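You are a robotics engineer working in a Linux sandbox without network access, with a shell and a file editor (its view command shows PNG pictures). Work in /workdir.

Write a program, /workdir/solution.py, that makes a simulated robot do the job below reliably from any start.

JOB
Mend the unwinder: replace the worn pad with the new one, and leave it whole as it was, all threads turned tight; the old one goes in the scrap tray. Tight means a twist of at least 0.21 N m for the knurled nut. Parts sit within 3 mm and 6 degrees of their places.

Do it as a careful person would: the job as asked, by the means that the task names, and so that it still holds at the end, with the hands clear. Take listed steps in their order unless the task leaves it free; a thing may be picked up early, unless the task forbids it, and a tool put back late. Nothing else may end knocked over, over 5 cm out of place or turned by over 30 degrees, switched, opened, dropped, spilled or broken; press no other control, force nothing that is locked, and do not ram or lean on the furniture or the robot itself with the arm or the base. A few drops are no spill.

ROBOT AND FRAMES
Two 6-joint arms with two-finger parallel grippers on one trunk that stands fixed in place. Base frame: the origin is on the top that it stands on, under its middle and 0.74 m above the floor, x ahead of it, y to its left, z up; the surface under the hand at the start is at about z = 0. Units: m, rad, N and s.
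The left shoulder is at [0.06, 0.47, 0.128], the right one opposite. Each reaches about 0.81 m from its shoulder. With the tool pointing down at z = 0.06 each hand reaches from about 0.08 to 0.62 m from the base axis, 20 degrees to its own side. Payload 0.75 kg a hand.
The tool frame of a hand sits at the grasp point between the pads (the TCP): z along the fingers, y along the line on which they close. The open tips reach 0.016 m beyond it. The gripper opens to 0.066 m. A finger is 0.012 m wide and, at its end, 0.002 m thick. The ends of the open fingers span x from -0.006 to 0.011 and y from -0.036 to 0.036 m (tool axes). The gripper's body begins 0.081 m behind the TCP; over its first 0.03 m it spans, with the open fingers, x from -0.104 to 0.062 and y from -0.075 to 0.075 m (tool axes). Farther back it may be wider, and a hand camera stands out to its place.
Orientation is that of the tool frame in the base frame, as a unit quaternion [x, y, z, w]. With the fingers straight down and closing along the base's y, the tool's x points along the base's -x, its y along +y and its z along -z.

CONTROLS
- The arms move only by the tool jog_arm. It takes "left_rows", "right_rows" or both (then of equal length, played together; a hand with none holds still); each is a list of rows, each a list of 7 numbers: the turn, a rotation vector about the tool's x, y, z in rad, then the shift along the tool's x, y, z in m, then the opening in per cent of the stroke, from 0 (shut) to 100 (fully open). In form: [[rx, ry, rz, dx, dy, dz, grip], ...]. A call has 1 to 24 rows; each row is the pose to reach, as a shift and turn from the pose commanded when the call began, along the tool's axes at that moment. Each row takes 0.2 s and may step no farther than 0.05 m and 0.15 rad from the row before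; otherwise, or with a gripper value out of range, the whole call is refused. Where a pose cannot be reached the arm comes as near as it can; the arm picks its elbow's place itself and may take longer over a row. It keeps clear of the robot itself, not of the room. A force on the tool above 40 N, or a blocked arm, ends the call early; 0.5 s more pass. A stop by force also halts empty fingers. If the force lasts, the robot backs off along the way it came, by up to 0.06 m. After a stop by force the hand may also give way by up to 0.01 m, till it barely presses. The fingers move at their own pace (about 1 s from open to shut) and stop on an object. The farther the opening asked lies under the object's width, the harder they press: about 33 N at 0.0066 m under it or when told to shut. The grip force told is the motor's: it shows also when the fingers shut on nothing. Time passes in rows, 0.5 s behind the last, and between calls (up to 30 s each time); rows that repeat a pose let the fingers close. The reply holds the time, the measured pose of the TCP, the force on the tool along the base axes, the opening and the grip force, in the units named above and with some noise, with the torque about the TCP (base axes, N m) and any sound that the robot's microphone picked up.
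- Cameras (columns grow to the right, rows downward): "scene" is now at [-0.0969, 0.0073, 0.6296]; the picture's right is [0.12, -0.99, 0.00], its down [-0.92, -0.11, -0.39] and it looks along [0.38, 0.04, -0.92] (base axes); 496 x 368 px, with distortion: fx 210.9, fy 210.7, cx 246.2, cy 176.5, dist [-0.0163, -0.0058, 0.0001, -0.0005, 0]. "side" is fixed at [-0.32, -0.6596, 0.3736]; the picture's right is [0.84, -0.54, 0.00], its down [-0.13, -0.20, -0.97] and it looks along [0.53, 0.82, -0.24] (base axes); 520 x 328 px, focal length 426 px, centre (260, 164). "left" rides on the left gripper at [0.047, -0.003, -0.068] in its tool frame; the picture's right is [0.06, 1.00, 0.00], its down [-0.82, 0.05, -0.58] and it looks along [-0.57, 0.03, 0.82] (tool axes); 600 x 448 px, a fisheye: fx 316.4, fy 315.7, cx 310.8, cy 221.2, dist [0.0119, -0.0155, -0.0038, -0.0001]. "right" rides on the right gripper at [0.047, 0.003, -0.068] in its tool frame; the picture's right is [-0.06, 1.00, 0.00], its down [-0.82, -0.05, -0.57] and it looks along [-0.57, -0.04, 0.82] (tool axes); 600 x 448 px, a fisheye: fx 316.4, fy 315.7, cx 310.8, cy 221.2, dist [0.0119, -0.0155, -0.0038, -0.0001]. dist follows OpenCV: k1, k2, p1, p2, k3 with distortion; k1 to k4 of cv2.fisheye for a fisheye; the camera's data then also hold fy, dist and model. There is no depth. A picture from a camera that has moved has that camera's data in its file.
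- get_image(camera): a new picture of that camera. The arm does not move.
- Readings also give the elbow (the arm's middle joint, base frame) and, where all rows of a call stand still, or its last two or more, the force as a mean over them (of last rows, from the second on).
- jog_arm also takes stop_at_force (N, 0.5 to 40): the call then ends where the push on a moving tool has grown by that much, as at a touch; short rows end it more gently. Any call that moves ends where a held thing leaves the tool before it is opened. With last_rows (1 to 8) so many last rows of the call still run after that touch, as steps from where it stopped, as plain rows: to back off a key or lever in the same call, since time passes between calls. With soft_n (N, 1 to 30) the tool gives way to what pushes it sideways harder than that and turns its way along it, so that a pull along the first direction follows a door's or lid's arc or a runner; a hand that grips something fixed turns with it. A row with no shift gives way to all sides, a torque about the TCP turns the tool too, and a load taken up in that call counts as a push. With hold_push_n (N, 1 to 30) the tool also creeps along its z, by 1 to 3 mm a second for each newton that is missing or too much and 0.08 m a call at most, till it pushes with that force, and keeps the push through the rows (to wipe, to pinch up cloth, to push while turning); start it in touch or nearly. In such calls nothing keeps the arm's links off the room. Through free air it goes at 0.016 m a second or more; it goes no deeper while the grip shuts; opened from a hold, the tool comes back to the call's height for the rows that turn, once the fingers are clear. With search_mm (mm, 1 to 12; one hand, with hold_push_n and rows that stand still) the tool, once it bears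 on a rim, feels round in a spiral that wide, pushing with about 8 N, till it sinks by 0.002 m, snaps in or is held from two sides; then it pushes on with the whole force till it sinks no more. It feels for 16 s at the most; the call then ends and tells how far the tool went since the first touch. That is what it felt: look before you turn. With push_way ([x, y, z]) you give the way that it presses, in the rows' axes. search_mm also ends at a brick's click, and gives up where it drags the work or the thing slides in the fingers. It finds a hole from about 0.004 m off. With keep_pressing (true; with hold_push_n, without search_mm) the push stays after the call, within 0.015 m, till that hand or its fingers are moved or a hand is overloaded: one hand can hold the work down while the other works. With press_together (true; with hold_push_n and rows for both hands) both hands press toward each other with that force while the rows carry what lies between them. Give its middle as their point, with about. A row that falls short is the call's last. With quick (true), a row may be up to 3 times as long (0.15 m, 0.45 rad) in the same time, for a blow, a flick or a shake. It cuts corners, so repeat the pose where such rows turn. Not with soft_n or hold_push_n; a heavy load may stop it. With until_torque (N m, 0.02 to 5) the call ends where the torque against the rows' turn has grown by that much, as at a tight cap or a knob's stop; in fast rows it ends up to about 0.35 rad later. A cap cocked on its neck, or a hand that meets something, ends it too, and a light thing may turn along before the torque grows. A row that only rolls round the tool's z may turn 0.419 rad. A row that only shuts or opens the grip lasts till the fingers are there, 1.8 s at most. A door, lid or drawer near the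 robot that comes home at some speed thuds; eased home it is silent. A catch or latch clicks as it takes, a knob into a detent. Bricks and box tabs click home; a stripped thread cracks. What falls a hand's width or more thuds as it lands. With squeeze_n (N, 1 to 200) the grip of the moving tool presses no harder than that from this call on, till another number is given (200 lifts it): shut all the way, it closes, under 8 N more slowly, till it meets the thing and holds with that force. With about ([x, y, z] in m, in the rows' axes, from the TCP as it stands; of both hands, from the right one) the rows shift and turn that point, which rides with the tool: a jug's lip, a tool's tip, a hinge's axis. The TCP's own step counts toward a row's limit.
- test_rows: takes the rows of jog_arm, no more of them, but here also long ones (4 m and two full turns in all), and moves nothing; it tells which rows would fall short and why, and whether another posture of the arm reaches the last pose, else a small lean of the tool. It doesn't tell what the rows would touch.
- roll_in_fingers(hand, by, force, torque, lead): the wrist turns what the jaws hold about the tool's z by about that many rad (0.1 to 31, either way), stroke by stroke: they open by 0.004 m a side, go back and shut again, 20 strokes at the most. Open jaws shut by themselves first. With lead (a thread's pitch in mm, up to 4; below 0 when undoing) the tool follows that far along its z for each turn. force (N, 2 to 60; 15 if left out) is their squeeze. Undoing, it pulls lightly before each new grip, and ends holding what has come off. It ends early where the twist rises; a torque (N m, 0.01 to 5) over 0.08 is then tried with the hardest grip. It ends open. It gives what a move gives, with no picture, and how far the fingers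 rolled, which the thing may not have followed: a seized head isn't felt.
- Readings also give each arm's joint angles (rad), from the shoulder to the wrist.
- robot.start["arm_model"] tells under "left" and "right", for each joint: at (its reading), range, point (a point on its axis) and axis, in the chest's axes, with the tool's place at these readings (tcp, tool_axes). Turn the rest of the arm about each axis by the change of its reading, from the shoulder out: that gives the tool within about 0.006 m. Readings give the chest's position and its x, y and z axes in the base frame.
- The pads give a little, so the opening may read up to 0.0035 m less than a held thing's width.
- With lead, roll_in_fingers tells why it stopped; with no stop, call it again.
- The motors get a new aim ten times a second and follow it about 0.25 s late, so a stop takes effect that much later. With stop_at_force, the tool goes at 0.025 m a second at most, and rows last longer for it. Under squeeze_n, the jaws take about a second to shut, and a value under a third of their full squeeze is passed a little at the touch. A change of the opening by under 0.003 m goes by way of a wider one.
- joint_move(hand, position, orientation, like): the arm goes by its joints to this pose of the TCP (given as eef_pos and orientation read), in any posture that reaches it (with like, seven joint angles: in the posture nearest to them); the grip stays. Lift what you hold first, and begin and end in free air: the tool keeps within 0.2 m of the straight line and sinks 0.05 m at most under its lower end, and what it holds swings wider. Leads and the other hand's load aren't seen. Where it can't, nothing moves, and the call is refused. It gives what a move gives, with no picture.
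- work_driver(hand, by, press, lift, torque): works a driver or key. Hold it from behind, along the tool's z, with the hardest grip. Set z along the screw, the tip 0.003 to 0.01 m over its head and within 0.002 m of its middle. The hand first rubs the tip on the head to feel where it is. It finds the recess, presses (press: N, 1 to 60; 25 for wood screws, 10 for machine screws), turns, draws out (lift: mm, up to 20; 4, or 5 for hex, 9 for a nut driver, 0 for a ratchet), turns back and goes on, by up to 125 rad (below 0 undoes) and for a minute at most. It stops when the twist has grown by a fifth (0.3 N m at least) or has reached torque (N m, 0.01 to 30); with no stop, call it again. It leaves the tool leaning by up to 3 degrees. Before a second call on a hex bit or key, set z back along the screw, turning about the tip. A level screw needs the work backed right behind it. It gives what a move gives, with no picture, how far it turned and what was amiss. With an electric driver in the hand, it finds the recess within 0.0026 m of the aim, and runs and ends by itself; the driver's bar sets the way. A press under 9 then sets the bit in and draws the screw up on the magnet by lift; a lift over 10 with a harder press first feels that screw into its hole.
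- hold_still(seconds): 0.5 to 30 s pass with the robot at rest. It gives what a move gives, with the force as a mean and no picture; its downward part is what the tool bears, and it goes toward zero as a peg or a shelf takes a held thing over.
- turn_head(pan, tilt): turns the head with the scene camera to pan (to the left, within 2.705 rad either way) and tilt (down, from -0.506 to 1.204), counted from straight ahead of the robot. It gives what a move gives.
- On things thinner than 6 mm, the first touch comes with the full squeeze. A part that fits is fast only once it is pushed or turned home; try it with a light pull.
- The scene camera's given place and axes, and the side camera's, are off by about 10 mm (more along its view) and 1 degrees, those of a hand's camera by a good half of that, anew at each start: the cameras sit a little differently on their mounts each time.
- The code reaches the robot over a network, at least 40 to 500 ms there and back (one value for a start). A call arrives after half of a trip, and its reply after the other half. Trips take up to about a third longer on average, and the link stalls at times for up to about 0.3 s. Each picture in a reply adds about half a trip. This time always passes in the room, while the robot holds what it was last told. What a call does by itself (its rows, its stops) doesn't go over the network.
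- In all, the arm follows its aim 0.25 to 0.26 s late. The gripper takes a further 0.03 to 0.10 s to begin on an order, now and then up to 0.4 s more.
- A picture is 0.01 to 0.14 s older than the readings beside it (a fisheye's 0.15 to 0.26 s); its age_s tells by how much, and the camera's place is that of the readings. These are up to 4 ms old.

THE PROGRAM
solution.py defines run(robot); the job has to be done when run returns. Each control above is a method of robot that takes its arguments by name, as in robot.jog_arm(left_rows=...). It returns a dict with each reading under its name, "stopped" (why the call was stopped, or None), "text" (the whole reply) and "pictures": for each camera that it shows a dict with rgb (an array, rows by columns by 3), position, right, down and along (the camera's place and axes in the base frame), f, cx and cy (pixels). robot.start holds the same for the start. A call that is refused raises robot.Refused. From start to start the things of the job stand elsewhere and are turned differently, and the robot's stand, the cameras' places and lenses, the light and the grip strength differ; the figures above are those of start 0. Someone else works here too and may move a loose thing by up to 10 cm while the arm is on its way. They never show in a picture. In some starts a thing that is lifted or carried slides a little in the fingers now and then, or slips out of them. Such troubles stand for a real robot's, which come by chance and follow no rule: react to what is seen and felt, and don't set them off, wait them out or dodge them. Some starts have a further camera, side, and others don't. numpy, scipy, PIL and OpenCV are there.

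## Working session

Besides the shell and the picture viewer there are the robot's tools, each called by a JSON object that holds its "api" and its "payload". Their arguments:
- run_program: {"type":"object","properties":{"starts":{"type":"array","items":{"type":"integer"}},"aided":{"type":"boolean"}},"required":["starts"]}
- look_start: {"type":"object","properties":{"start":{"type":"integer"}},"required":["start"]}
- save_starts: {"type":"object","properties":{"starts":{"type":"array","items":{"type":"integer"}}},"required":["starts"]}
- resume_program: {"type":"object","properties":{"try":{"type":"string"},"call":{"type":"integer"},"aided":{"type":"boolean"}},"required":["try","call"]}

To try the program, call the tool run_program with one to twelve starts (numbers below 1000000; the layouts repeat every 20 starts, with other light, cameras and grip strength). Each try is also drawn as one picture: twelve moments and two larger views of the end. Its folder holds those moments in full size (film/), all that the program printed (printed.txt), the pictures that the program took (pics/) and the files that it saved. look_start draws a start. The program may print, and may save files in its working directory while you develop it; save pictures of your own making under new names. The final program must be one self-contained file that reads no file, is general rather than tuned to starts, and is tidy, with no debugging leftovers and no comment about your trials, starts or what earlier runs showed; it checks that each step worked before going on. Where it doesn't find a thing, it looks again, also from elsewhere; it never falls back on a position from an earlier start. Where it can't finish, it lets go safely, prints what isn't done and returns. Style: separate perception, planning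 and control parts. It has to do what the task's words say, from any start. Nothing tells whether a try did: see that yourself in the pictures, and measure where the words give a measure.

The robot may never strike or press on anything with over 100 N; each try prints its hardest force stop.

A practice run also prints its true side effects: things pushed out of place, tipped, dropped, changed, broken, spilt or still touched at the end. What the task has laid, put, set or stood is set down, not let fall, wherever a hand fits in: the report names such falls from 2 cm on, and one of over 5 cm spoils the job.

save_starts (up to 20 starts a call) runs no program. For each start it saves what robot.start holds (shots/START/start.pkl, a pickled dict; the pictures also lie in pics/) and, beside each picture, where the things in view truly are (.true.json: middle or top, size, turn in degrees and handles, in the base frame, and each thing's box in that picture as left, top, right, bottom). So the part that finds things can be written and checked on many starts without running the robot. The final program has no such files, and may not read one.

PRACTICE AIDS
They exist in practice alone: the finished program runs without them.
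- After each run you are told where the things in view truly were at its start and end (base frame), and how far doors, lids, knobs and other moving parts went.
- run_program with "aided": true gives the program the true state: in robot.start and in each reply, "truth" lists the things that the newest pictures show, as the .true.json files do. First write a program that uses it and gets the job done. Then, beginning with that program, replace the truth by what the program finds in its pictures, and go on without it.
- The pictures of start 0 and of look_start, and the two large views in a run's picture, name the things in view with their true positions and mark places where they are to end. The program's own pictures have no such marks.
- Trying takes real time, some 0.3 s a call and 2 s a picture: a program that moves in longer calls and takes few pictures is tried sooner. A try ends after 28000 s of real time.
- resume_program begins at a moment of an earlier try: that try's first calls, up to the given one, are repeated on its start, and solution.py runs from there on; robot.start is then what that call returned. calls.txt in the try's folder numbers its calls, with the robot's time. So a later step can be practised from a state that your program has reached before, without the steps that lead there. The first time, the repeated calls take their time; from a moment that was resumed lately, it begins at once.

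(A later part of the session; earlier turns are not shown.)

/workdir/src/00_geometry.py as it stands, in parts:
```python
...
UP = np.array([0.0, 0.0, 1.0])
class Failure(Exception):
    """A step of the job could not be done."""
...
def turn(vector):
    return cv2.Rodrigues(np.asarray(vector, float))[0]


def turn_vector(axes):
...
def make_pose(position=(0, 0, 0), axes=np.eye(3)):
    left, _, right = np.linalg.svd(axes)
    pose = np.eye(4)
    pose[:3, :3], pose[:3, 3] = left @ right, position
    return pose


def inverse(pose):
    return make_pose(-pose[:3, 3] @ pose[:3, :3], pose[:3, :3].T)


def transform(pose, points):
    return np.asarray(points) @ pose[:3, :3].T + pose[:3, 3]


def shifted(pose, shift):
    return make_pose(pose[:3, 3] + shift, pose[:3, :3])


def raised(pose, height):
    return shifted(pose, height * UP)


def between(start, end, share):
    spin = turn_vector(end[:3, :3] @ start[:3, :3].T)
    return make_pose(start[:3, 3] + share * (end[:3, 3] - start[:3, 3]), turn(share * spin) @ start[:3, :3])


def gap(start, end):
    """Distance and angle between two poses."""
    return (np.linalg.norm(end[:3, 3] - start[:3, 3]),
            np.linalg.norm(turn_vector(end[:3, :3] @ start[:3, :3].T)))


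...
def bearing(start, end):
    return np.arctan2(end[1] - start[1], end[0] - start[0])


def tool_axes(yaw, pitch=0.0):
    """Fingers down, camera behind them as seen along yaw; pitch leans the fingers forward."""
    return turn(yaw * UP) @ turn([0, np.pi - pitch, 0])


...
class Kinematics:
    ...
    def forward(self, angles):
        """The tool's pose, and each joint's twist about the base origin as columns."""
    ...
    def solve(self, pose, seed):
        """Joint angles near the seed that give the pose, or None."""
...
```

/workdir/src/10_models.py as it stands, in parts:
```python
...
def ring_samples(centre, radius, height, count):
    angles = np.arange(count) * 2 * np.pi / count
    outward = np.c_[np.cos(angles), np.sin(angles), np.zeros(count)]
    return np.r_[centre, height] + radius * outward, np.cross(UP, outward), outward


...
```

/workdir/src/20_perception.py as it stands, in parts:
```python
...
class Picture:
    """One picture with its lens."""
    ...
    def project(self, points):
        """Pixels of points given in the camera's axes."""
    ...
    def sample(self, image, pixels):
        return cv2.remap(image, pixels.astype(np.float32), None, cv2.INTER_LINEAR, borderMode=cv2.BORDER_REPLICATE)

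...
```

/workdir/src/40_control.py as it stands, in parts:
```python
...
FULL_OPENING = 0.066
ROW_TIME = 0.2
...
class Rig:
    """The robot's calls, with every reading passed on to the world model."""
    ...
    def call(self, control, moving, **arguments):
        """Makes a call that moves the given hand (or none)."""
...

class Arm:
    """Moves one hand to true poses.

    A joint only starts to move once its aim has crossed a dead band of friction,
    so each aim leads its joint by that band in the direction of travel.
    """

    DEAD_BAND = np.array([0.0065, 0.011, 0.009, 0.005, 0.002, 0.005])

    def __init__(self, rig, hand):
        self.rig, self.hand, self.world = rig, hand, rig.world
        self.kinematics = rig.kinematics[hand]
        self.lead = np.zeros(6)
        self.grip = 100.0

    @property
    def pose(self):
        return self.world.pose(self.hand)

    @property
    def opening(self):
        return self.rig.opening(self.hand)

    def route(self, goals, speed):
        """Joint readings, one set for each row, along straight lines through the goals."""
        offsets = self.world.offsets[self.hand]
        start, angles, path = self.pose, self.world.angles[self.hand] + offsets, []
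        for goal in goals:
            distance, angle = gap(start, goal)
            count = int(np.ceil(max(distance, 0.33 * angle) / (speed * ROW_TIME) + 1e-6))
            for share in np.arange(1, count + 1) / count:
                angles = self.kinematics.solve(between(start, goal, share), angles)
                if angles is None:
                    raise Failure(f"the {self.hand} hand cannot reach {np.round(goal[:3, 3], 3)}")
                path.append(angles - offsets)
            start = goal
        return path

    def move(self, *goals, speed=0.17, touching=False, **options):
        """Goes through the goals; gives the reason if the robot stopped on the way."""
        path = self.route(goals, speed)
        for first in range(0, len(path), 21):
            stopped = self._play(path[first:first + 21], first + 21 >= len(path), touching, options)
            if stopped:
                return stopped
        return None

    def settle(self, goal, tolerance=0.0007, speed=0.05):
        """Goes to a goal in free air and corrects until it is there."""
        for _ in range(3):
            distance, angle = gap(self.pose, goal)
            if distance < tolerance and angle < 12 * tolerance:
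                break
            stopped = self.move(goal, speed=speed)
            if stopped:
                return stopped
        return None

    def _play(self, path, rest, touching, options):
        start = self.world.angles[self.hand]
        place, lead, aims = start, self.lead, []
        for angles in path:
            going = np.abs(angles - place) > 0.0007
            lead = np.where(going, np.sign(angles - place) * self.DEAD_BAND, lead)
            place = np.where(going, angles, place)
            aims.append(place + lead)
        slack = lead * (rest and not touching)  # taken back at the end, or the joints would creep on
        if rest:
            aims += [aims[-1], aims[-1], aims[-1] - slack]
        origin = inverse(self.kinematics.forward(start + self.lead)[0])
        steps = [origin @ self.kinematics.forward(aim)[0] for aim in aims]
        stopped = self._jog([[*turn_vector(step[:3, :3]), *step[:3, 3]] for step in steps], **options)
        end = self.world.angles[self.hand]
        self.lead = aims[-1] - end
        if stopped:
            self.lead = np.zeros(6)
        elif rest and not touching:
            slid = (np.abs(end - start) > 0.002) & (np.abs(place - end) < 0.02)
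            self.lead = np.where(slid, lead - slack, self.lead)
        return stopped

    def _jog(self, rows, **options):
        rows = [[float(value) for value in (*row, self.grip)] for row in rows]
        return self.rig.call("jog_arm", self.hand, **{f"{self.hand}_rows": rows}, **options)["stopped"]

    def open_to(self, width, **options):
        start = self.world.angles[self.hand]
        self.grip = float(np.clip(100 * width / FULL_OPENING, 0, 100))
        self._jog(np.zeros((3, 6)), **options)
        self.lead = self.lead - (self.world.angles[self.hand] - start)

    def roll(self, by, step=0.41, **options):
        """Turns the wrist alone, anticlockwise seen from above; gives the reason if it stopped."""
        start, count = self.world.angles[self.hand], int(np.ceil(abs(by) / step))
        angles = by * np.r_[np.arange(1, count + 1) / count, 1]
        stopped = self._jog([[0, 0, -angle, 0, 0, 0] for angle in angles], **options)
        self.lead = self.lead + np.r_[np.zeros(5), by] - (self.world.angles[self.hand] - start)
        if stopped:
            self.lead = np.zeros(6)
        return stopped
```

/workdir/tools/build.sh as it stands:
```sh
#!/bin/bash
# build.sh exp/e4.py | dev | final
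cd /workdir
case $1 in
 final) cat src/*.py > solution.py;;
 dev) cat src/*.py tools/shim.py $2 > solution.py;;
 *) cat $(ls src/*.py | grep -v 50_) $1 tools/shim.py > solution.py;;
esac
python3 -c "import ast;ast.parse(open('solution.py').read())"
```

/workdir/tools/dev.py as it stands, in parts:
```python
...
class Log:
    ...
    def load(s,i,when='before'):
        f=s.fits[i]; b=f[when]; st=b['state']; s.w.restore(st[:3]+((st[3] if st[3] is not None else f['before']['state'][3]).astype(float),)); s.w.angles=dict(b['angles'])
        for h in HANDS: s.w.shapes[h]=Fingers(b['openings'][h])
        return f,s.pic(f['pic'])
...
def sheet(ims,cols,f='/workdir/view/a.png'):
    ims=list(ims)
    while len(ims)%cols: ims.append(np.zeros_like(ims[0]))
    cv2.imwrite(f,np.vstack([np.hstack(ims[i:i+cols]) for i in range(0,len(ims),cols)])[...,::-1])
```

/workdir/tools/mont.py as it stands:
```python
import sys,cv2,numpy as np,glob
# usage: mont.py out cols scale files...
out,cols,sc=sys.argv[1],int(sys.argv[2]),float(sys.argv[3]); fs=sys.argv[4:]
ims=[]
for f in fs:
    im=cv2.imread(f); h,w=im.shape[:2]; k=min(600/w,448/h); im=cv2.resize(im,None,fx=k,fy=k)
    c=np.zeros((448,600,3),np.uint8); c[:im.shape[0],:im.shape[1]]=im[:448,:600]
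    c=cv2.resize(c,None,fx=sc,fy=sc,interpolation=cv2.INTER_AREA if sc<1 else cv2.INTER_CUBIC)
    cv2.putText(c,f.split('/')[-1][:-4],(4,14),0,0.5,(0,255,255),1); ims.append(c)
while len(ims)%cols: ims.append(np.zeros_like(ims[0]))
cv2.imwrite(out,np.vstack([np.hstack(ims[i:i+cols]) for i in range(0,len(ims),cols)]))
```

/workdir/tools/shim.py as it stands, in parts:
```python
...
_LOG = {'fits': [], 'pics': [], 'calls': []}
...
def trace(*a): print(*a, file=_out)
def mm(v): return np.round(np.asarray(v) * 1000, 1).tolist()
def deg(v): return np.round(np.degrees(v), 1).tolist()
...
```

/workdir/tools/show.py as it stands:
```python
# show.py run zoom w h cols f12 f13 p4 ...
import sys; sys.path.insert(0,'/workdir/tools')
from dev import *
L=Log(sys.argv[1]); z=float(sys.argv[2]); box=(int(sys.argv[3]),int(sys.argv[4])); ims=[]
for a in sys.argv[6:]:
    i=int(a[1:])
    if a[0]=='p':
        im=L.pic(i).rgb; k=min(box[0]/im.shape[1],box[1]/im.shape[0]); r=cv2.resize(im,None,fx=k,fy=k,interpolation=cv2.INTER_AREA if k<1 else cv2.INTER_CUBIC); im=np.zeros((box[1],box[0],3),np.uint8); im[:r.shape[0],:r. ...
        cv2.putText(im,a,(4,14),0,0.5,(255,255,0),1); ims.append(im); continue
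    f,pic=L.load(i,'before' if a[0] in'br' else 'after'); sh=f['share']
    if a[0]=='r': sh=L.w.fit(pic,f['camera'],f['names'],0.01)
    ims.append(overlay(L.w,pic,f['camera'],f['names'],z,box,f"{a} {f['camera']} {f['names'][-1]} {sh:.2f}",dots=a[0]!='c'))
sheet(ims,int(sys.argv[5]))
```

View /workdir/view/b.png

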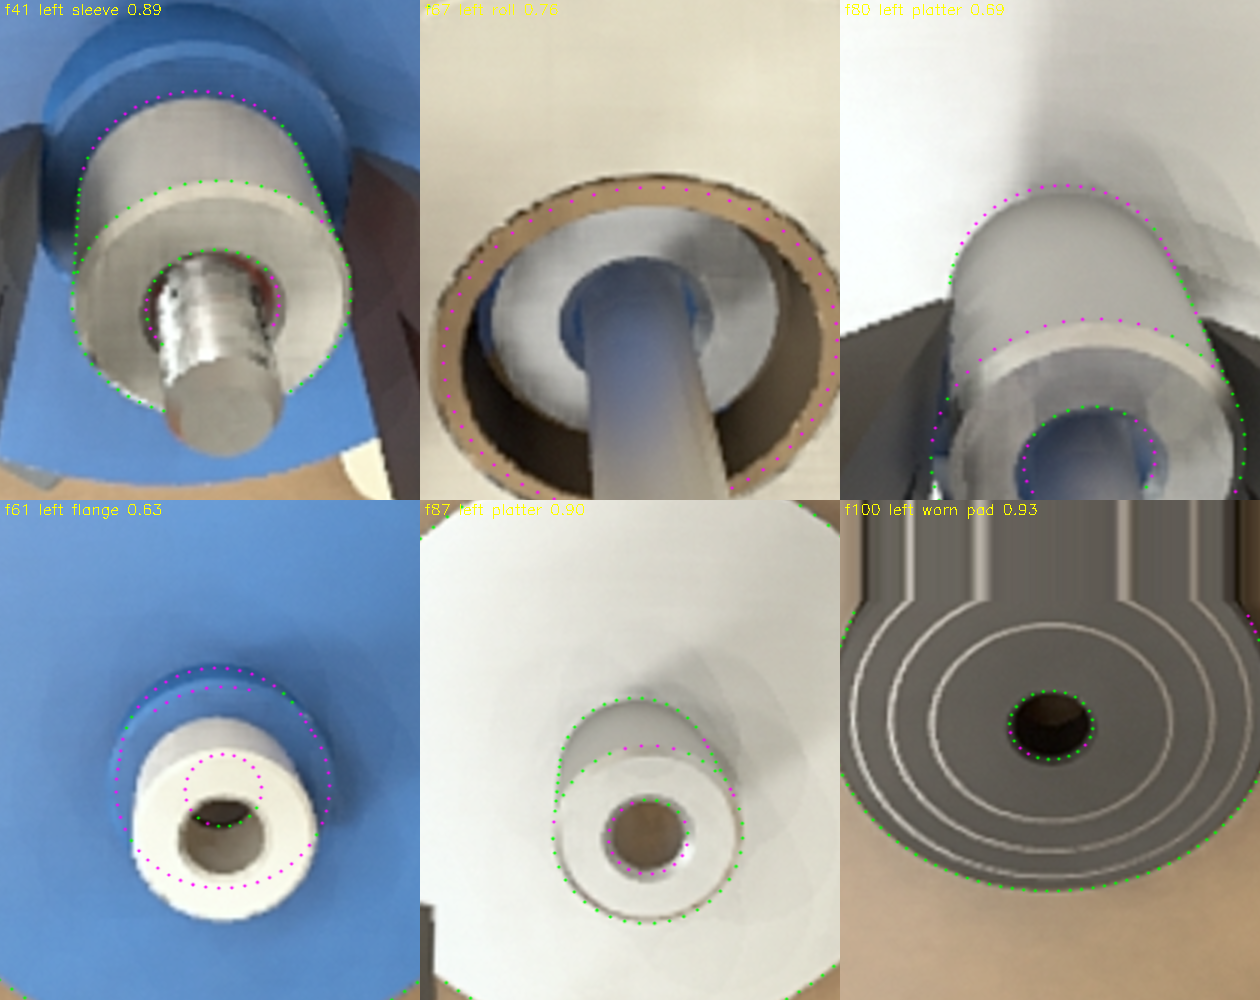

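View /workdir/view/a.png

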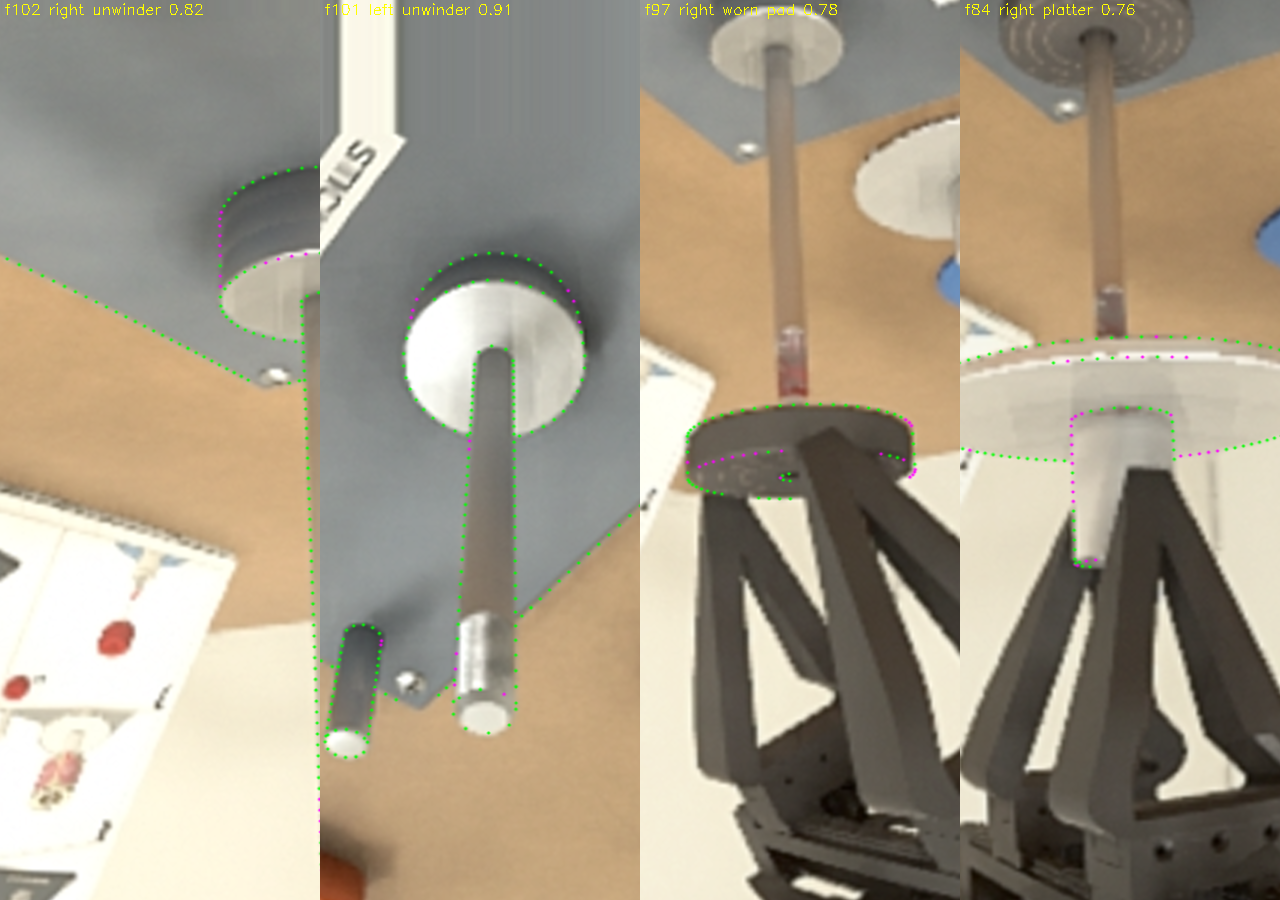

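```bash
cd /workdir && grep -E "open [0-9.]+ " runs/007_start4/trace.txt | awk '{for(i=1;i<=NF;i++) if($i=="open") print $(i+1)}' | uniq | tail -32 | tr '\n' ' '; python3 - <<'E'
s=open('src/40_control.py').read()
i=s.index("class Arm:")
s=s[:i]+'''class Arm:
    """Moves one hand to true poses.

    A joint only starts to move once its aim has crossed a dead band of friction,
    so each aim leads its joint by that band in the direction of travel.  Small
    errors are taken out by the wrist, whose joints stick least.
    """

    DEAD_BAND = np.array([0.0065, 0.011, 0.008, 0.004, 0.002, 0.005])
    JOINT_SETS = ([3, 4, 5], [2, 3, 4, 5], [0, 3, 4, 5], [0, 2, 3, 4, 5], [0, 1, 2, 3, 4, 5])

    def __init__(self, rig, hand):
        self.rig, self.hand, self.world = rig, hand, rig.world
        self.kinematics = rig.kinematics[hand]
        self.lead = np.zeros(6)
        self.grip = 100.0

    @property
    def pose(self):
        return self.world.pose(self.hand)

    @property
    def angles(self):
        return self.world.angles[self.hand]

    @property
    def opening(self):
        return self.rig.opening(self.hand)

    def route(self, goals, speed):
        """Joint readings, one set for each row, along straight lines through the goals."""
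        offsets = self.world.offsets[self.hand]
        start, angles, path = self.pose, self.angles + offsets, []
        for goal in goals:
            distance, angle = gap(start, goal)
            count = int(np.ceil(max(distance, 0.33 * angle) / (speed * ROW_TIME) + 1e-6))
            for share in np.arange(1, count + 1) / count:
                angles = self.kinematics.solve(between(start, goal, share), angles)
                if angles is None:
                    raise Failure(f"the {self.hand} hand cannot reach {np.round(goal[:3, 3], 3)}")
                path.append(angles - offsets)
            start = goal
        return path

    def move(self, *goals, speed=0.17, touching=False, **options):
        """Goes through the goals; gives the reason if the robot stopped on the way."""
        path = self.route(goals, speed)
        for first in range(0, len(path), 21):
            stopped = self._play(path[first:first + 21], first + 21 >= len(path), touching, options)
            if stopped:
                return stopped
        return None

    def settle(self, goal, point=(0, 0, 0), sideways=0.0007, upward=0.0015, tries=6):
        """Corrects a nearly reached goal in free air, above all at a point of the tool."""
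        allowed = np.array([0.025, 0.025, 0.04, sideways, sideways, upward])
        for _ in range(tries):
            pose, twists = self.kinematics.forward(self.angles + self.world.offsets[self.hand])
            here = transform(pose, point)
            error = np.r_[turn_vector(goal[:3, :3] @ pose[:3, :3].T), transform(goal, point) - here] / allowed
            if np.abs(error).max() < 1:
                return True
            slopes = np.vstack([twists[:3], twists[3:] + np.cross(twists[:3].T, here).T]) / allowed[:, None]
            for joints in self.JOINT_SETS:
                step = np.zeros(6)
                step[joints] = np.linalg.lstsq(slopes[:, joints], error, rcond=None)[0]
                if np.abs(error - slopes @ step).max() < 0.8:
                    break
            if self._play([self.angles + GAIN * step], True, False, {}):
                break
        return False

    def _play(self, path, rest, touching, options):
        start = self.angles
        place, lead, aims = start, self.lead, []
        for angles in path:
            going = np.abs(angles - place) > 0.0007
            lead = np.where(going, np.sign(angles - place) * self.DEAD_BAND, lead)
            place = np.where(going, angles, place)
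            aims.append(place + lead)
        slack = lead * rest * (place != start)  # taken back at the end, or the joints would creep on
        if rest:
            aims += [aims[-1], aims[-1], aims[-1] - slack]
        origin = inverse(self.kinematics.forward(start + self.lead)[0])
        steps = [origin @ self.kinematics.forward(aim)[0] for aim in aims]
        stopped = self._jog([[*turn_vector(step[:3, :3]), *step[:3, 3]] for step in steps], **options)
        self.lead = np.zeros(6) if stopped else aims[-1] - self.angles
        if rest and not (touching or stopped):
            slid = np.clip(np.abs(self.angles - start) / SLID, 0, 1) * (place != start)
            self.lead += slid * (lead - slack - self.lead)
        return stopped

    def _jog(self, rows, **options):
        rows = [[float(value) for value in (*row, self.grip)] for row in rows]
        return self.rig.call("jog_arm", self.hand, **{f"{self.hand}_rows": rows}, **options)["stopped"]

    def open_to(self, width, **options):
        start = self.angles
        self.grip = float(np.clip(100 * width / FULL_OPENING, 0, 100))
        self._jog(np.zeros((3, 6)), **options)
        self.lead = self.lead - (self.angles - start)

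    def roll(self, by, step=0.41, **options):
        """Turns the wrist alone, anticlockwise seen from above; gives the reason if it stopped."""
        start, count = self.angles, int(np.ceil(abs(by) / step))
        angles = by * np.r_[np.arange(1, count + 1) / count, 1]
        stopped = self._jog([[0, 0, -angle, 0, 0, 0] for angle in angles], **options)
        self.lead = np.zeros(6) if stopped else self.lead + np.r_[np.zeros(5), by] - (self.angles - start)
        return stopped
'''
open('src/40_control.py','w').write(s)
E
cat > exp/e7.py <<'E'

GAIN=0.8; SLID=0.02
def run(robot):
    global GAIN,SLID
    rig=Rig(robot); w=rig.world; h='left'; A=rig.arms[h]; rng=np.random.default_rng(1)
    for k in range(36):
        GAIN,SLID=[(1,0.005),(0.8,0.02),(0.7,0.06)][k%3]
        p=np.array([.335,.055,.175] if k%2 else [.2,.1,.175])+rng.normal(size=3)*.004; g=make_pose(p,tool_axes(bearing(A.kinematics.shoulder,p)))
        A.move(shifted(raised(g,0.02),[rng.uniform(-.1,0),rng.uniform(0,.1),0]),raised(g,0.02),g)
        trace('GO',k%3,k%2,mm(A.pose[:3,3]-p)); n=len(_LOG['calls'])
        ok=A.settle(g,tries=8); trace('DONE',k%3,k%2,len(_LOG['calls'])-n,ok,mm(A.pose[:3,3]-p),deg(gap(A.pose,g)[1]))
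        P=A.pose; A.move(raised(P,-0.008),speed=0.02); trace('DOWN',k%3,k%2,mm(A.pose[:3,3]-P[:3,3]))
E
tools/build.sh exp/e7.py
```

```text
40.1 29.5 29.4 40.2 29.8 65.7 29.8 49.7 50.6 40.7 27.4 0.1 40.3 40.8 48.3 27.9 48.3 66.2 56.7 56.6 56.5 65.9 43.9 22.4 44.6 66.2 51.0 51.4 48.9 66.2 65.7 66.2 
```

{"api": "run_program", "payload": {"starts": [4,29], "aided": true}}

```text
start 4: the program ran to its end; ended at 355 s after 208 calls; force stops 0; side effects: none; picture: runs/009_start4/film.png
truly, at the start (base frame, m): new pad middle [0.464, 0.012, 0.005], turned -64.0 degrees; spool platter middle [0.34, 0.05, 0.055], turned -90.0 degrees; sticker roll middle [0.34, 0.05, 0.06], turned -90.0 degrees; top flange middle [0.34, 0.05, 0.089], turned -90.0 degrees; spacer sleeve middle [0.34, 0.05, 0.108], turned -90.0 degrees; knurled nut middle [0.34, 0.05, 0.125], turned -90.0 degrees; pad tray top [0.39, -0.22, 0.004], turned -90.0 degrees; scrap tray middle [0.39, -0.22, 0.013], turned -90.0 degrees; unwinder leaflet middle [0.636, 0.125, 0.133], turned -94.0 degrees
truly, at the end (base frame, m): new pad middle [0.464, 0.012, 0.005], turned -64.0 degrees; spool platter middle [0.34, 0.05, 0.055], turned -90.0 degrees; sticker roll middle [0.34, 0.05, 0.06], turned -90.0 degrees; top flange middle [0.34, 0.05, 0.089], turned -90.0 degrees; spacer sleeve middle [0.34, 0.05, 0.108], turned -90.0 degrees; knurled nut middle [0.34, 0.05, 0.125], turned -90.0 degrees; pad tray top [0.39, -0.22, 0.004], turned -90.0 degrees; scrap tray middle [0.39, -0.22, 0.013], turned -90.0 degrees; unwinder leaflet middle [0.636, 0.125, 0.133], turned -94.0 degrees

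start 29: the program ran to its end; ended at 323 s after 179 calls; force stops 0; side effects: none; picture: runs/009_start29/film.png
truly, at the start (base frame, m): new pad middle [0.14, 0.209, 0.005], turned 131.0 degrees; spool platter middle [0.24, 0.05, 0.055], turned -90.0 degrees; sticker roll middle [0.24, 0.05, 0.06], turned -90.0 degrees; top flange middle [0.24, 0.05, 0.089], turned -90.0 degrees; spacer sleeve middle [0.24, 0.05, 0.108], turned -90.0 degrees; knurled nut middle [0.24, 0.05, 0.125], turned -90.0 degrees; pad tray top [0.29, -0.22, 0.004], turned -90.0 degrees; unwinder leaflet middle [0.5, 0.05, 0.133], turned -83.0 degrees; scrap tray middle [0.29, -0.22, 0.013], turned -90.0 degrees
truly, at the end (base frame, m): new pad middle [0.14, 0.209, 0.005], turned 131.0 degrees; spool platter middle [0.24, 0.05, 0.055], turned -90.0 degrees; sticker roll middle [0.24, 0.05, 0.06], turned -90.0 degrees; top flange middle [0.24, 0.05, 0.089], turned -90.0 degrees; spacer sleeve middle [0.24, 0.05, 0.108], turned -90.0 degrees; knurled nut middle [0.24, 0.05, 0.125], turned -90.0 degrees; pad tray top [0.29, -0.22, 0.004], turned -90.0 degrees; unwinder leaflet middle [0.5, 0.05, 0.133], turned -83.0 degrees; scrap tray middle [0.29, -0.22, 0.013], turned -90.0 degrees
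```

```bash
cd /workdir && cat > /tmp/a.py <<'E'
import re,ast,numpy as np,collections,sys
R=collections.defaultdict(list)
for run in sys.argv[1:]:
    for l in open(f'/workdir/runs/{run}/trace.txt'):
        m=re.match(r'(GO|DONE|DOWN) (\d) (\d) (.*)',l)
        if not m: continue
        v=ast.literal_eval(re.search(r'\[.*\]',m[4])[0])
        if m[1]=='DONE': R['n',m[2],m[3]].append(int(m[4].split()[0])+(0.5 if 'False' in l else 0)); R['tilt',m[3]].append(float(l.split()[-1]))
        else: R[m[1],m[3]].append(v)
for k in sorted(R):
    a=np.array(R[k]); print(k, a.tolist() if k[0]=='n' else (a.mean(0).round(1),a.std(0).round(1),np.abs(a).max(0)))
E
python3 /tmp/a.py 009_start4 009_start29
```

```text
('DOWN', '0') (array([ 0.3, -0.2, -8.4]), array([0.5, 1.3, 1.2]), array([ 1.9,  2.9, 11.1]))
('DOWN', '1') (array([ 0.2, -0.4, -8.2]), array([0.8, 1.1, 2.5]), array([ 2.1,  3.1, 13.3]))
('GO', '0') (array([-0.2,  0.7, -3.8]), array([1.7, 1.6, 1.7]), array([4.5, 4.6, 7.7]))
('GO', '1') (array([-0.1, -0.4,  4.8]), array([2. , 1.6, 2.3]), array([ 4.7,  3.8, 10.1]))
('n', '0', '0') [3, 6, 2, 5, 2, 2, 4, 1, 4, 2, 1, 2]
('n', '0', '1') [1.0, 4.0, 6.0, 2.0, 7.0, 5.0, 5.0, 8.5, 7.0, 1.0, 3.0, 5.0]
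('n', '1', '0') [2, 1, 4, 3, 1, 3, 3, 1, 2, 2, 2, 4]
('n', '1', '1') [1.0, 8.5, 4.0, 1.0, 6.0, 1.0, 4.0, 5.0, 3.0, 1.0, 1.0, 4.0]
('n', '2', '0') [1, 1, 2, 1, 3, 4, 2, 2, 6, 1, 3, 2]
('n', '2', '1') [8.5, 8.5, 6.0, 8.5, 6.0, 8.5, 6.0, 2.0, 1.0, 3.0, 2.0, 2.0]
('tilt', '0') (np.float64(0.6), np.float64(0.3), np.float64(1.3))
('tilt', '1') (np.float64(0.6), np.float64(0.3), np.float64(1.2))
```

```bash
cd /workdir && sed -i 's/GAIN \* step/0.8 * step/; s#/ SLID#/ 0.02#' src/40_control.py && python3 tools/mont.py view/a.png 5 0.52 $(for i in $(seq 0 19); do ls shots/$i/pics/*scene.png; done) && ls shots/0 shots/0/pics && python3 -c "
import json;print(json.load(open('shots/0/pics/000_scene.true.json')))" | cut -c1-700
```

```text
shots/0:
pics
start.pkl

shots/0/pics:
000_left.json
000_left.png
000_left.true.json
000_right.json
000_right.png
000_right.true.json
000_scene.json
000_scene.png
000_scene.true.json
000_side.json
000_side.png
000_side.true.json
{'time_s': 0.0, 'things': [{'name': 'new pad', 'centre': [0.171, 0.25, 0.005], 'size': [0.054, 0.054, 0.01], 'yaw': 139.0, 'tilt': 0, 'foot_top_z': [0.0, 0.01], 'box': [168, 159, 186, 176]}, {'name': 'spool platter', 'centre': [0.14, 0.05, 0.055], 'size': [0.1, 0.1, 0.038], 'yaw': -90.0, 'tilt': 0, 'foot_top_z': [0.036, 0.074], 'box': [220, 180, 254, 196]}, {'name': 'sticker roll', 'centre': [0.14, 0.05, 0.06], 'size': [0.058, 0.058, 0.04], 'yaw': -90.0, 'tilt': 0, 'foot_top_z': [0.04, 0.08]}, {'name': 'top flange', 'centre': [0.14, 0.05, 0.089], 'size': [0.1, 0.1, 0.019], 'yaw': -90.0, 'tilt': 0, 'foot_top_z': [0.08, 0.099], 'box': [218, 157, 255, 191]}, {'name': 'spacer sleeve', 'centre': 
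```

View /workdir/view/a.png

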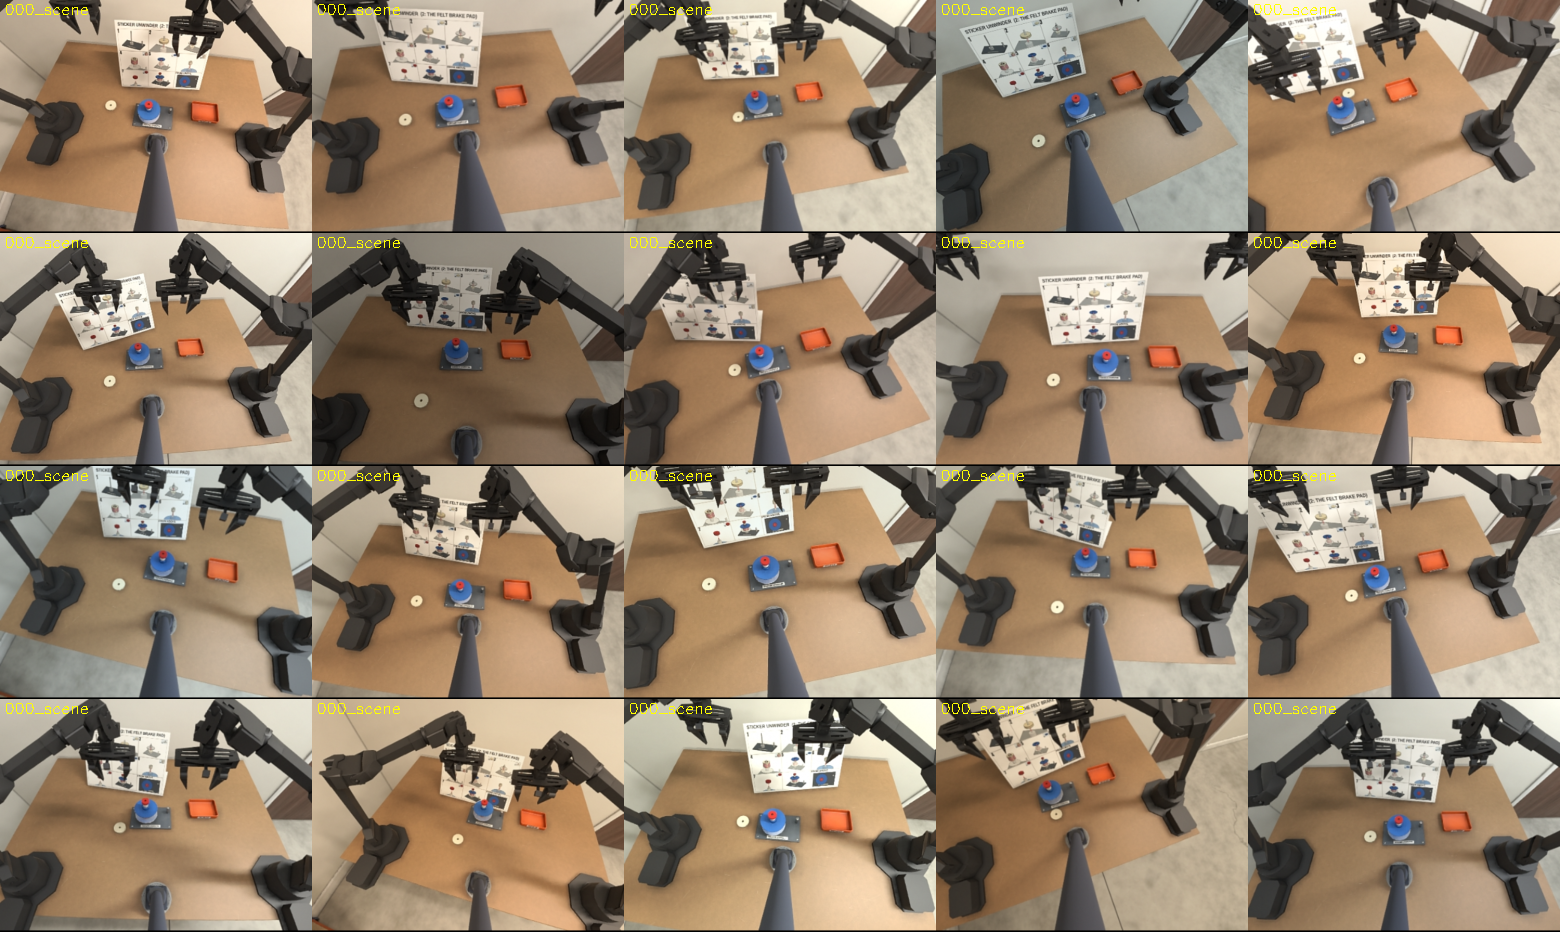

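```bash
cd /workdir && cat > /tmp/a.py <<'E'
import sys; sys.path.insert(0,'/workdir/tools')
from dev import *
import json,collections
def tone(rgb):
    l=np.log(rgb.astype(np.float32)+6); return np.stack([l.mean(-1),l[...,0]-l[...,1],l[...,1]-l[...,2]],-1)
def wood(t):
    m=(t[...,1]>0.04)&(t[...,1]<0.5)&(t[...,2]>0.15)&(t[...,2]<0.65)&(t[...,0]>3.9); return np.median(t[m],0),m
S=collections.defaultdict(list)
for i in range(20):
    st=pickle.load(open(f'shots/{i}/start.pkl','rb'))
    for cam in ('scene','left','right'):
        t=tone(st['pictures'][cam]['rgb']); ref,m=wood(t)
        S['table',cam=='scene'].append(ref); S['tablesd',cam=='scene'].append(t[m].std(0))
        for th in json.load(open(f'shots/{i}/pics/000_{cam}.true.json'))['things']:
            if 'box' not in th or th['name'] in('unwinder leaflet','pad tray'): continue
            a,b,c,d=th['box']; 
            if a<2 or b<2 or c>t.shape[1]-2 or d>t.shape[0]-2: continue
            w,h=(c-a)*.2,(d-b)*.2
            if th['name'] in('new pad','top flange','knurled nut','scrap tray'): S[th['name'],cam=='scene'].append(np.median(t[int(b+h):int(d-h)+1,int(a+w):int(c-w)+1].reshape(-1,3),0)-ref)
for k in sorted(S):
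    a=np.array(S[k]); print(k,len(a),'min',a.min(0).round(2),'p15',np.percentile(a,15,0).round(2),'med',np.median(a,0).round(2),'max',a.max(0).round(2))
L=Log('007_start4')
for f,n,pt in ((61,'flange',[.035,0,.004]),(74,'roll',[.022,0,.04]),(87,'platter',[.035,0,.004]),(100,'worn pad',[.014,0,.01]),(35,'nut',[.01,0,.017]),(41,'sleeve',[.008,0,.018]),(61,'flange',[.008,0,.037]),(101,'unwinder',[.04,0,.008])):
    F,p=L.load(f,'after'); t=tone(p.rgb); ref,_=wood(t); w=L.w
    pts=np.array([turn(a*UP)@pt for a in np.arange(12)*.52]); px=p.project(transform(inverse(w.pose(F['camera']+' camera'))@w.pose(n),pts))
    v=p.sample(t,px[None])[0]-ref; print(n,np.median(v,0).round(2),ref.round(2))
E
python3 /tmp/a.py
```

```text
('knurled nut', False) 15 min [-0.54  0.43 -0.26] p15 [-0.49  0.69 -0.21] med [-0.44  0.97 -0.15] max [ 0.08  1.02 -0.09]
('knurled nut', True) 20 min [-0.56  0.81 -0.21] p15 [-0.44  0.86 -0.2 ] med [-0.32  0.89 -0.19] max [-0.18  1.04  0.03]
('new pad', False) 4 min [ 0.28 -0.22 -0.15] p15 [ 0.37 -0.2  -0.14] med [ 0.48 -0.18 -0.14] max [ 0.5  -0.15 -0.12]
('new pad', True) 20 min [ 0.35 -0.22 -0.17] p15 [ 0.47 -0.2  -0.16] med [ 0.52 -0.18 -0.13] max [ 0.61 -0.03  0.04]
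('scrap tray', False) 16 min [-0.09  0.13 -0.03] p15 [ 0.03  0.22 -0.02] med [0.14 0.32 0.03] max [0.24 0.42 0.14]
('scrap tray', True) 20 min [-0.22  0.39  0.1 ] p15 [-0.08  0.44  0.17] med [-0.04  0.5   0.19] max [0.03 0.64 0.42]
('table', False) 40 min [4.58 0.19 0.27] p15 [4.74 0.22 0.29] med [4.88 0.25 0.3 ] max [5.08 0.3  0.36]
('table', True) 20 min [4.4  0.13 0.19] p15 [4.82 0.19 0.27] med [4.89 0.23 0.3 ] max [5.03 0.28 0.33]
('tablesd', False) 40 min [0.15 0.02 0.03] p15 [0.18 0.03 0.05] med [0.21 0.04 0.06] max [0.48 0.1  0.11]
('tablesd', True) 20 min [0.17 0.03 0.04] p15 [0.19 0.03 0.05] med [0.21 0.04 0.06] max [0.33 0.1  0.11]
('top flange', False) 8 min [-0.33 -0.75 -0.77] p15 [-0.31 -0.74 -0.75] med [-0.2  -0.7  -0.72] max [-0.02 -0.6  -0.67]
('top flange', True) 20 min [-0.46 -0.77 -0.8 ] p15 [-0.32 -0.73 -0.77] med [-0.25 -0.72 -0.76] max [-0.11 -0.55 -0.56]
flange [ 0.02 -0.69 -0.73] [4.87 0.22 0.34]
roll [ 0.49 -0.18 -0.16] [4.94 0.19 0.27]
platter [ 0.53 -0.2  -0.25] [4.87 0.21 0.3 ]
worn pad [-0.3  -0.12 -0.17] [4.93 0.18 0.26]
nut [-0.11  0.67 -0.19] [4.91 0.2  0.29]
sleeve [ 0.03 -0.17 -0.19] [4.98 0.2  0.3 ]
flange [ 0.63 -0.22 -0.25] [4.87 0.22 0.34]
unwinder [-0.15 -0.23 -0.28] [4.99 0.2  0.29]
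```

```bash
cd /workdir && cat > /tmp/a.py <<'E'
import sys; sys.path.insert(0,'/workdir/tools')
from dev import *
ims=[]
for i in range(20):
    st=pickle.load(open(f'shots/{i}/start.pkl','rb'))
    if 'side' not in st['pictures']: continue
    p=Picture(st['pictures']['side']); im=cv2.resize((255*(p.rgb/255)**.7).astype(np.uint8),None,fx=1.2,fy=1.2)
    for z in np.arange(0,.41,.05):
        pts=ring_samples([0,0],0.045,z,40)[0]; px=p.project(transform(inverse(p.told_pose),pts))*1.2
        for u in px: cv2.circle(im,tuple(int(v) for v in u),1,(0,255,0),-1)
    cv2.putText(im,f'{i} {np.round(p.told_pose[:3,3],2)}',(4,14),0,.5,(255,0,0),1); ims.append(cv2.resize(im,(624,394)))
    if len(ims)==4: break
sheet(ims,2)
E
python3 /tmp/a.py; cp view/a.png view/b.png; python3 tools/show.py 007_start4 1 1200 896 1 p78
```

```text
(no output)
```

View /workdir/view/b.png

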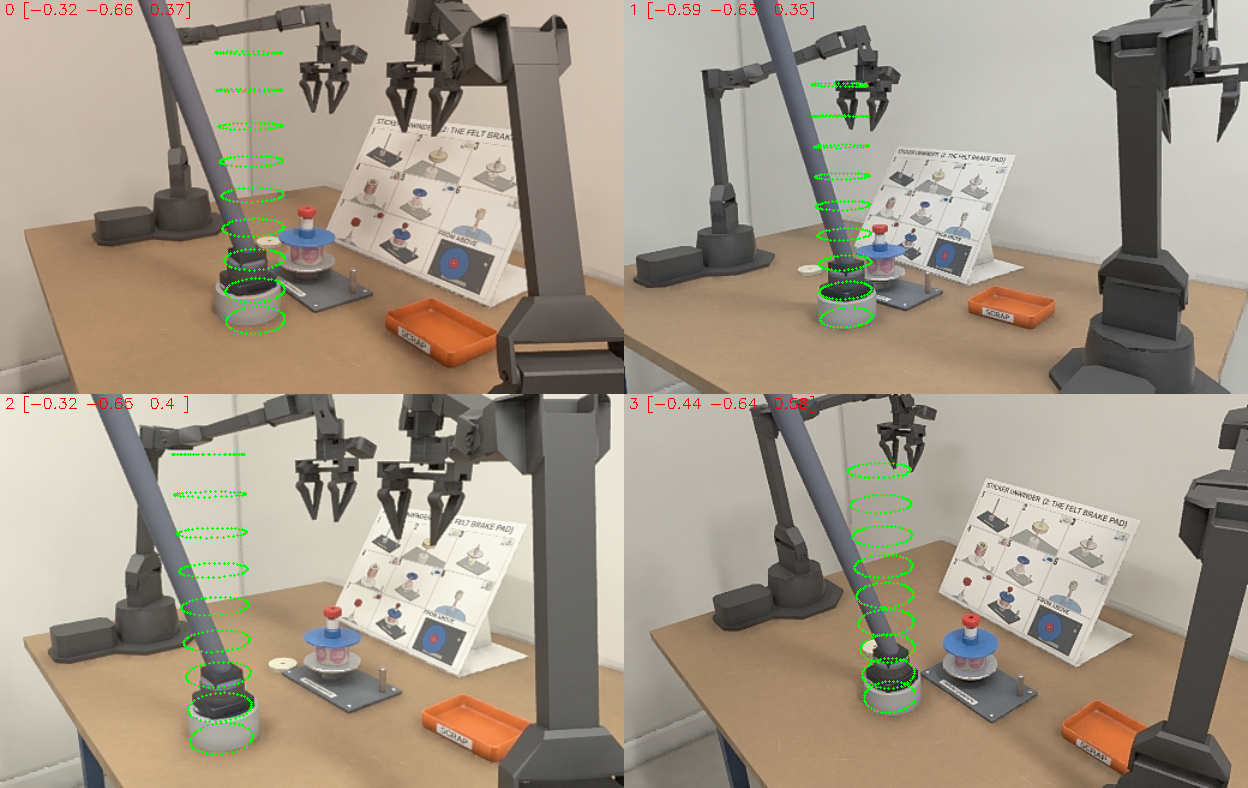

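```bash
cd /workdir && cat > /tmp/a.py <<'E'
import sys; sys.path.insert(0,'/workdir/tools')
from dev import *
import json
for i in range(20):
    T={t['name']:t for c in ('scene','left','right') for t in json.load(open(f'shots/{i}/pics/000_{c}.true.json'))['things']}
    S=np.array(T['top flange']['centre'][:2]); P=np.array(T['new pad']['centre'][:2]); st=pickle.load(open(f'shots/{i}/start.pkl','rb'))
    print(i,S,'reach',round(np.hypot(S[0]-.06,.47-abs(S[1])),3),'pad',P,'leaflet',T['unwinder leaflet']['centre'][:2],T['unwinder leaflet']['yaw'],'L',np.round(st['left_eef_pos'],2),'R',np.round(st['right_eef_pos'],2))
rig=Rig(types.SimpleNamespace(start=st)); print(rig.kinematics['left'].limits.T)
E
python3 /tmp/a.py
```

```text
0 [0.14 0.05] reach 0.428 pad [0.171 0.25 ] leaflet [0.403, 0.018] -86.0 L [0.35 0.3  0.28] R [ 0.28 -0.07  0.28]
1 [0.14 0.05] reach 0.428 pad [0.131 0.257] leaflet [0.396, 0.11] -101.0 L [0.27 0.23 0.33] R [ 0.3  -0.47  0.32]
2 [0.24 0.05] reach 0.457 pad [0.202 0.152] leaflet [0.54, 0.121] -96.0 L [0.31 0.16 0.28] R [ 0.27 -0.11  0.28]Traceback (most recent call last):
  File "/tmp/a.py", line 7, in <module>
    print(i,S,'reach',round(np.hypot(S[0]-.06,.47-abs(S[1])),3),'pad',P,'leaflet',T['unwinder leaflet']['centre'][:2],T['unwinder leaflet']['yaw'],'L',np.round(st['left_eef_pos'],2),'R',np.round(st['right_eef_pos'],2))
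                                                                                  ~^^^^^^^^^^^^^^^^^^^^
KeyError: 'unwinder leaflet'
```

```bash
cd /workdir && sed -i "s/'leaflet',T\['unwinder leaflet'\]\['centre'\]\[:2\],T\['unwinder leaflet'\]\['yaw'\],/'leaflet',T.get('unwinder leaflet',{}).get('centre'),/" /tmp/a.py && python3 /tmp/a.py
```

```text
0 [0.14 0.05] reach 0.428 pad [0.171 0.25 ] leaflet [0.403, 0.018, 0.133] L [0.35 0.3  0.28] R [ 0.28 -0.07  0.28]
1 [0.14 0.05] reach 0.428 pad [0.131 0.257] leaflet [0.396, 0.11, 0.133] L [0.27 0.23 0.33] R [ 0.3  -0.47  0.32]
2 [0.24 0.05] reach 0.457 pad [0.202 0.152] leaflet [0.54, 0.121, 0.133] L [0.31 0.16 0.28] R [ 0.27 -0.11  0.28]
3 [ 0.14 -0.05] reach 0.428 pad [0.069 0.153] leaflet None L [0.4  0.47 0.28] R [ 0.39 -0.36  0.28]
4 [0.34 0.05] reach 0.505 pad [0.464 0.012] leaflet [0.636, 0.125, 0.133] L [0.27 0.1  0.28] R [ 0.31 -0.17  0.28]
5 [0.24 0.05] reach 0.457 pad [0.13  0.196] leaflet [0.469, 0.193, 0.133] L [0.32 0.15 0.28] R [ 0.27 -0.11  0.31]
6 [0.34 0.05] reach 0.505 pad [0.142 0.178] leaflet [0.619, 0.112, 0.133] L [0.32 0.16 0.28] R [ 0.27 -0.1   0.28]
7 [0.14 0.  ] reach 0.477 pad [0.133 0.128] leaflet [0.397, 0.17, 0.133] L [0.28 0.06 0.28] R [ 0.28 -0.22  0.31]
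8 [ 0.14 -0.05] reach 0.428 pad [0.081 0.166] leaflet None L [0.4  0.47 0.28] R [ 0.39 -0.45  0.28]
9 [0.24 0.05] reach 0.457 pad [0.14  0.209] leaflet [0.5, 0.05, 0.133] L [0.3  0.2  0.31] R [ 0.28 -0.07  0.28]
10 [0.24 0.05] reach 0.457 pad [0.128 0.22 ] leaflet [0.495, 0.186, 0.133] L [0.32 0.15 0.28] R [ 0.27 -0.1   0.28]
11 [0.14 0.05] reach 0.428 pad [0.095 0.258] leaflet [0.442, 0.175, 0.133] L [0.29 0.2  0.28] R [ 0.28 -0.05  0.28]
12 [0.19 0.  ] reach 0.488 pad [0.189 0.238] leaflet [0.481, 0.059, 0.133] L [0.32 0.15 0.28] R [ 0.27 -0.1   0.28]
13 [0.24 0.05] reach 0.457 pad [0.033 0.165] leaflet [0.497, 0.151, 0.133] L [0.32 0.16 0.28] R [ 0.28 -0.07  0.28]
14 [0.14 0.05] reach 0.428 pad [0.104 0.179] leaflet [0.355, 0.21, 0.133] L [0.33 0.25 0.28] R [ 0.28 -0.08  0.28]
15 [0.34 0.05] reach 0.505 pad [0.282 0.169] leaflet [0.605, 0.163, 0.133] L [0.32 0.15 0.28] R [ 0.26 -0.12  0.31]
16 [0.34 0.05] reach 0.505 pad [0.175 0.139] leaflet [0.516, 0.123, 0.133] L [0.32 0.15 0.28] R [ 0.27 -0.1   0.28]
17 [0.14 0.05] reach 0.428 pad [0.152 0.191] leaflet [0.438, -0.024, 0.133] L [0.33 0.26 0.28] R [ 0.27 -0.09  0.28]
18 [0.24 0.05] reach 0.457 pad [0.149 0.061] leaflet [0.489, 0.046, 0.133] L [0.31 0.16 0.28] R [ 0.28 -0.09  0.28]
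19 [0.19 0.  ] reach 0.488 pad [0.171 0.131] leaflet [0.474, 0.011, 0.133] L [0.28 0.08 0.28] R [ 0.29 -0.21  0.28]
[[-3.05433 -1.81514  0.03491 -3.05433 -1.8326  -3.05433]
 [ 3.05433  1.22173  3.10669  3.05433  2.19911  3.05433]]
```

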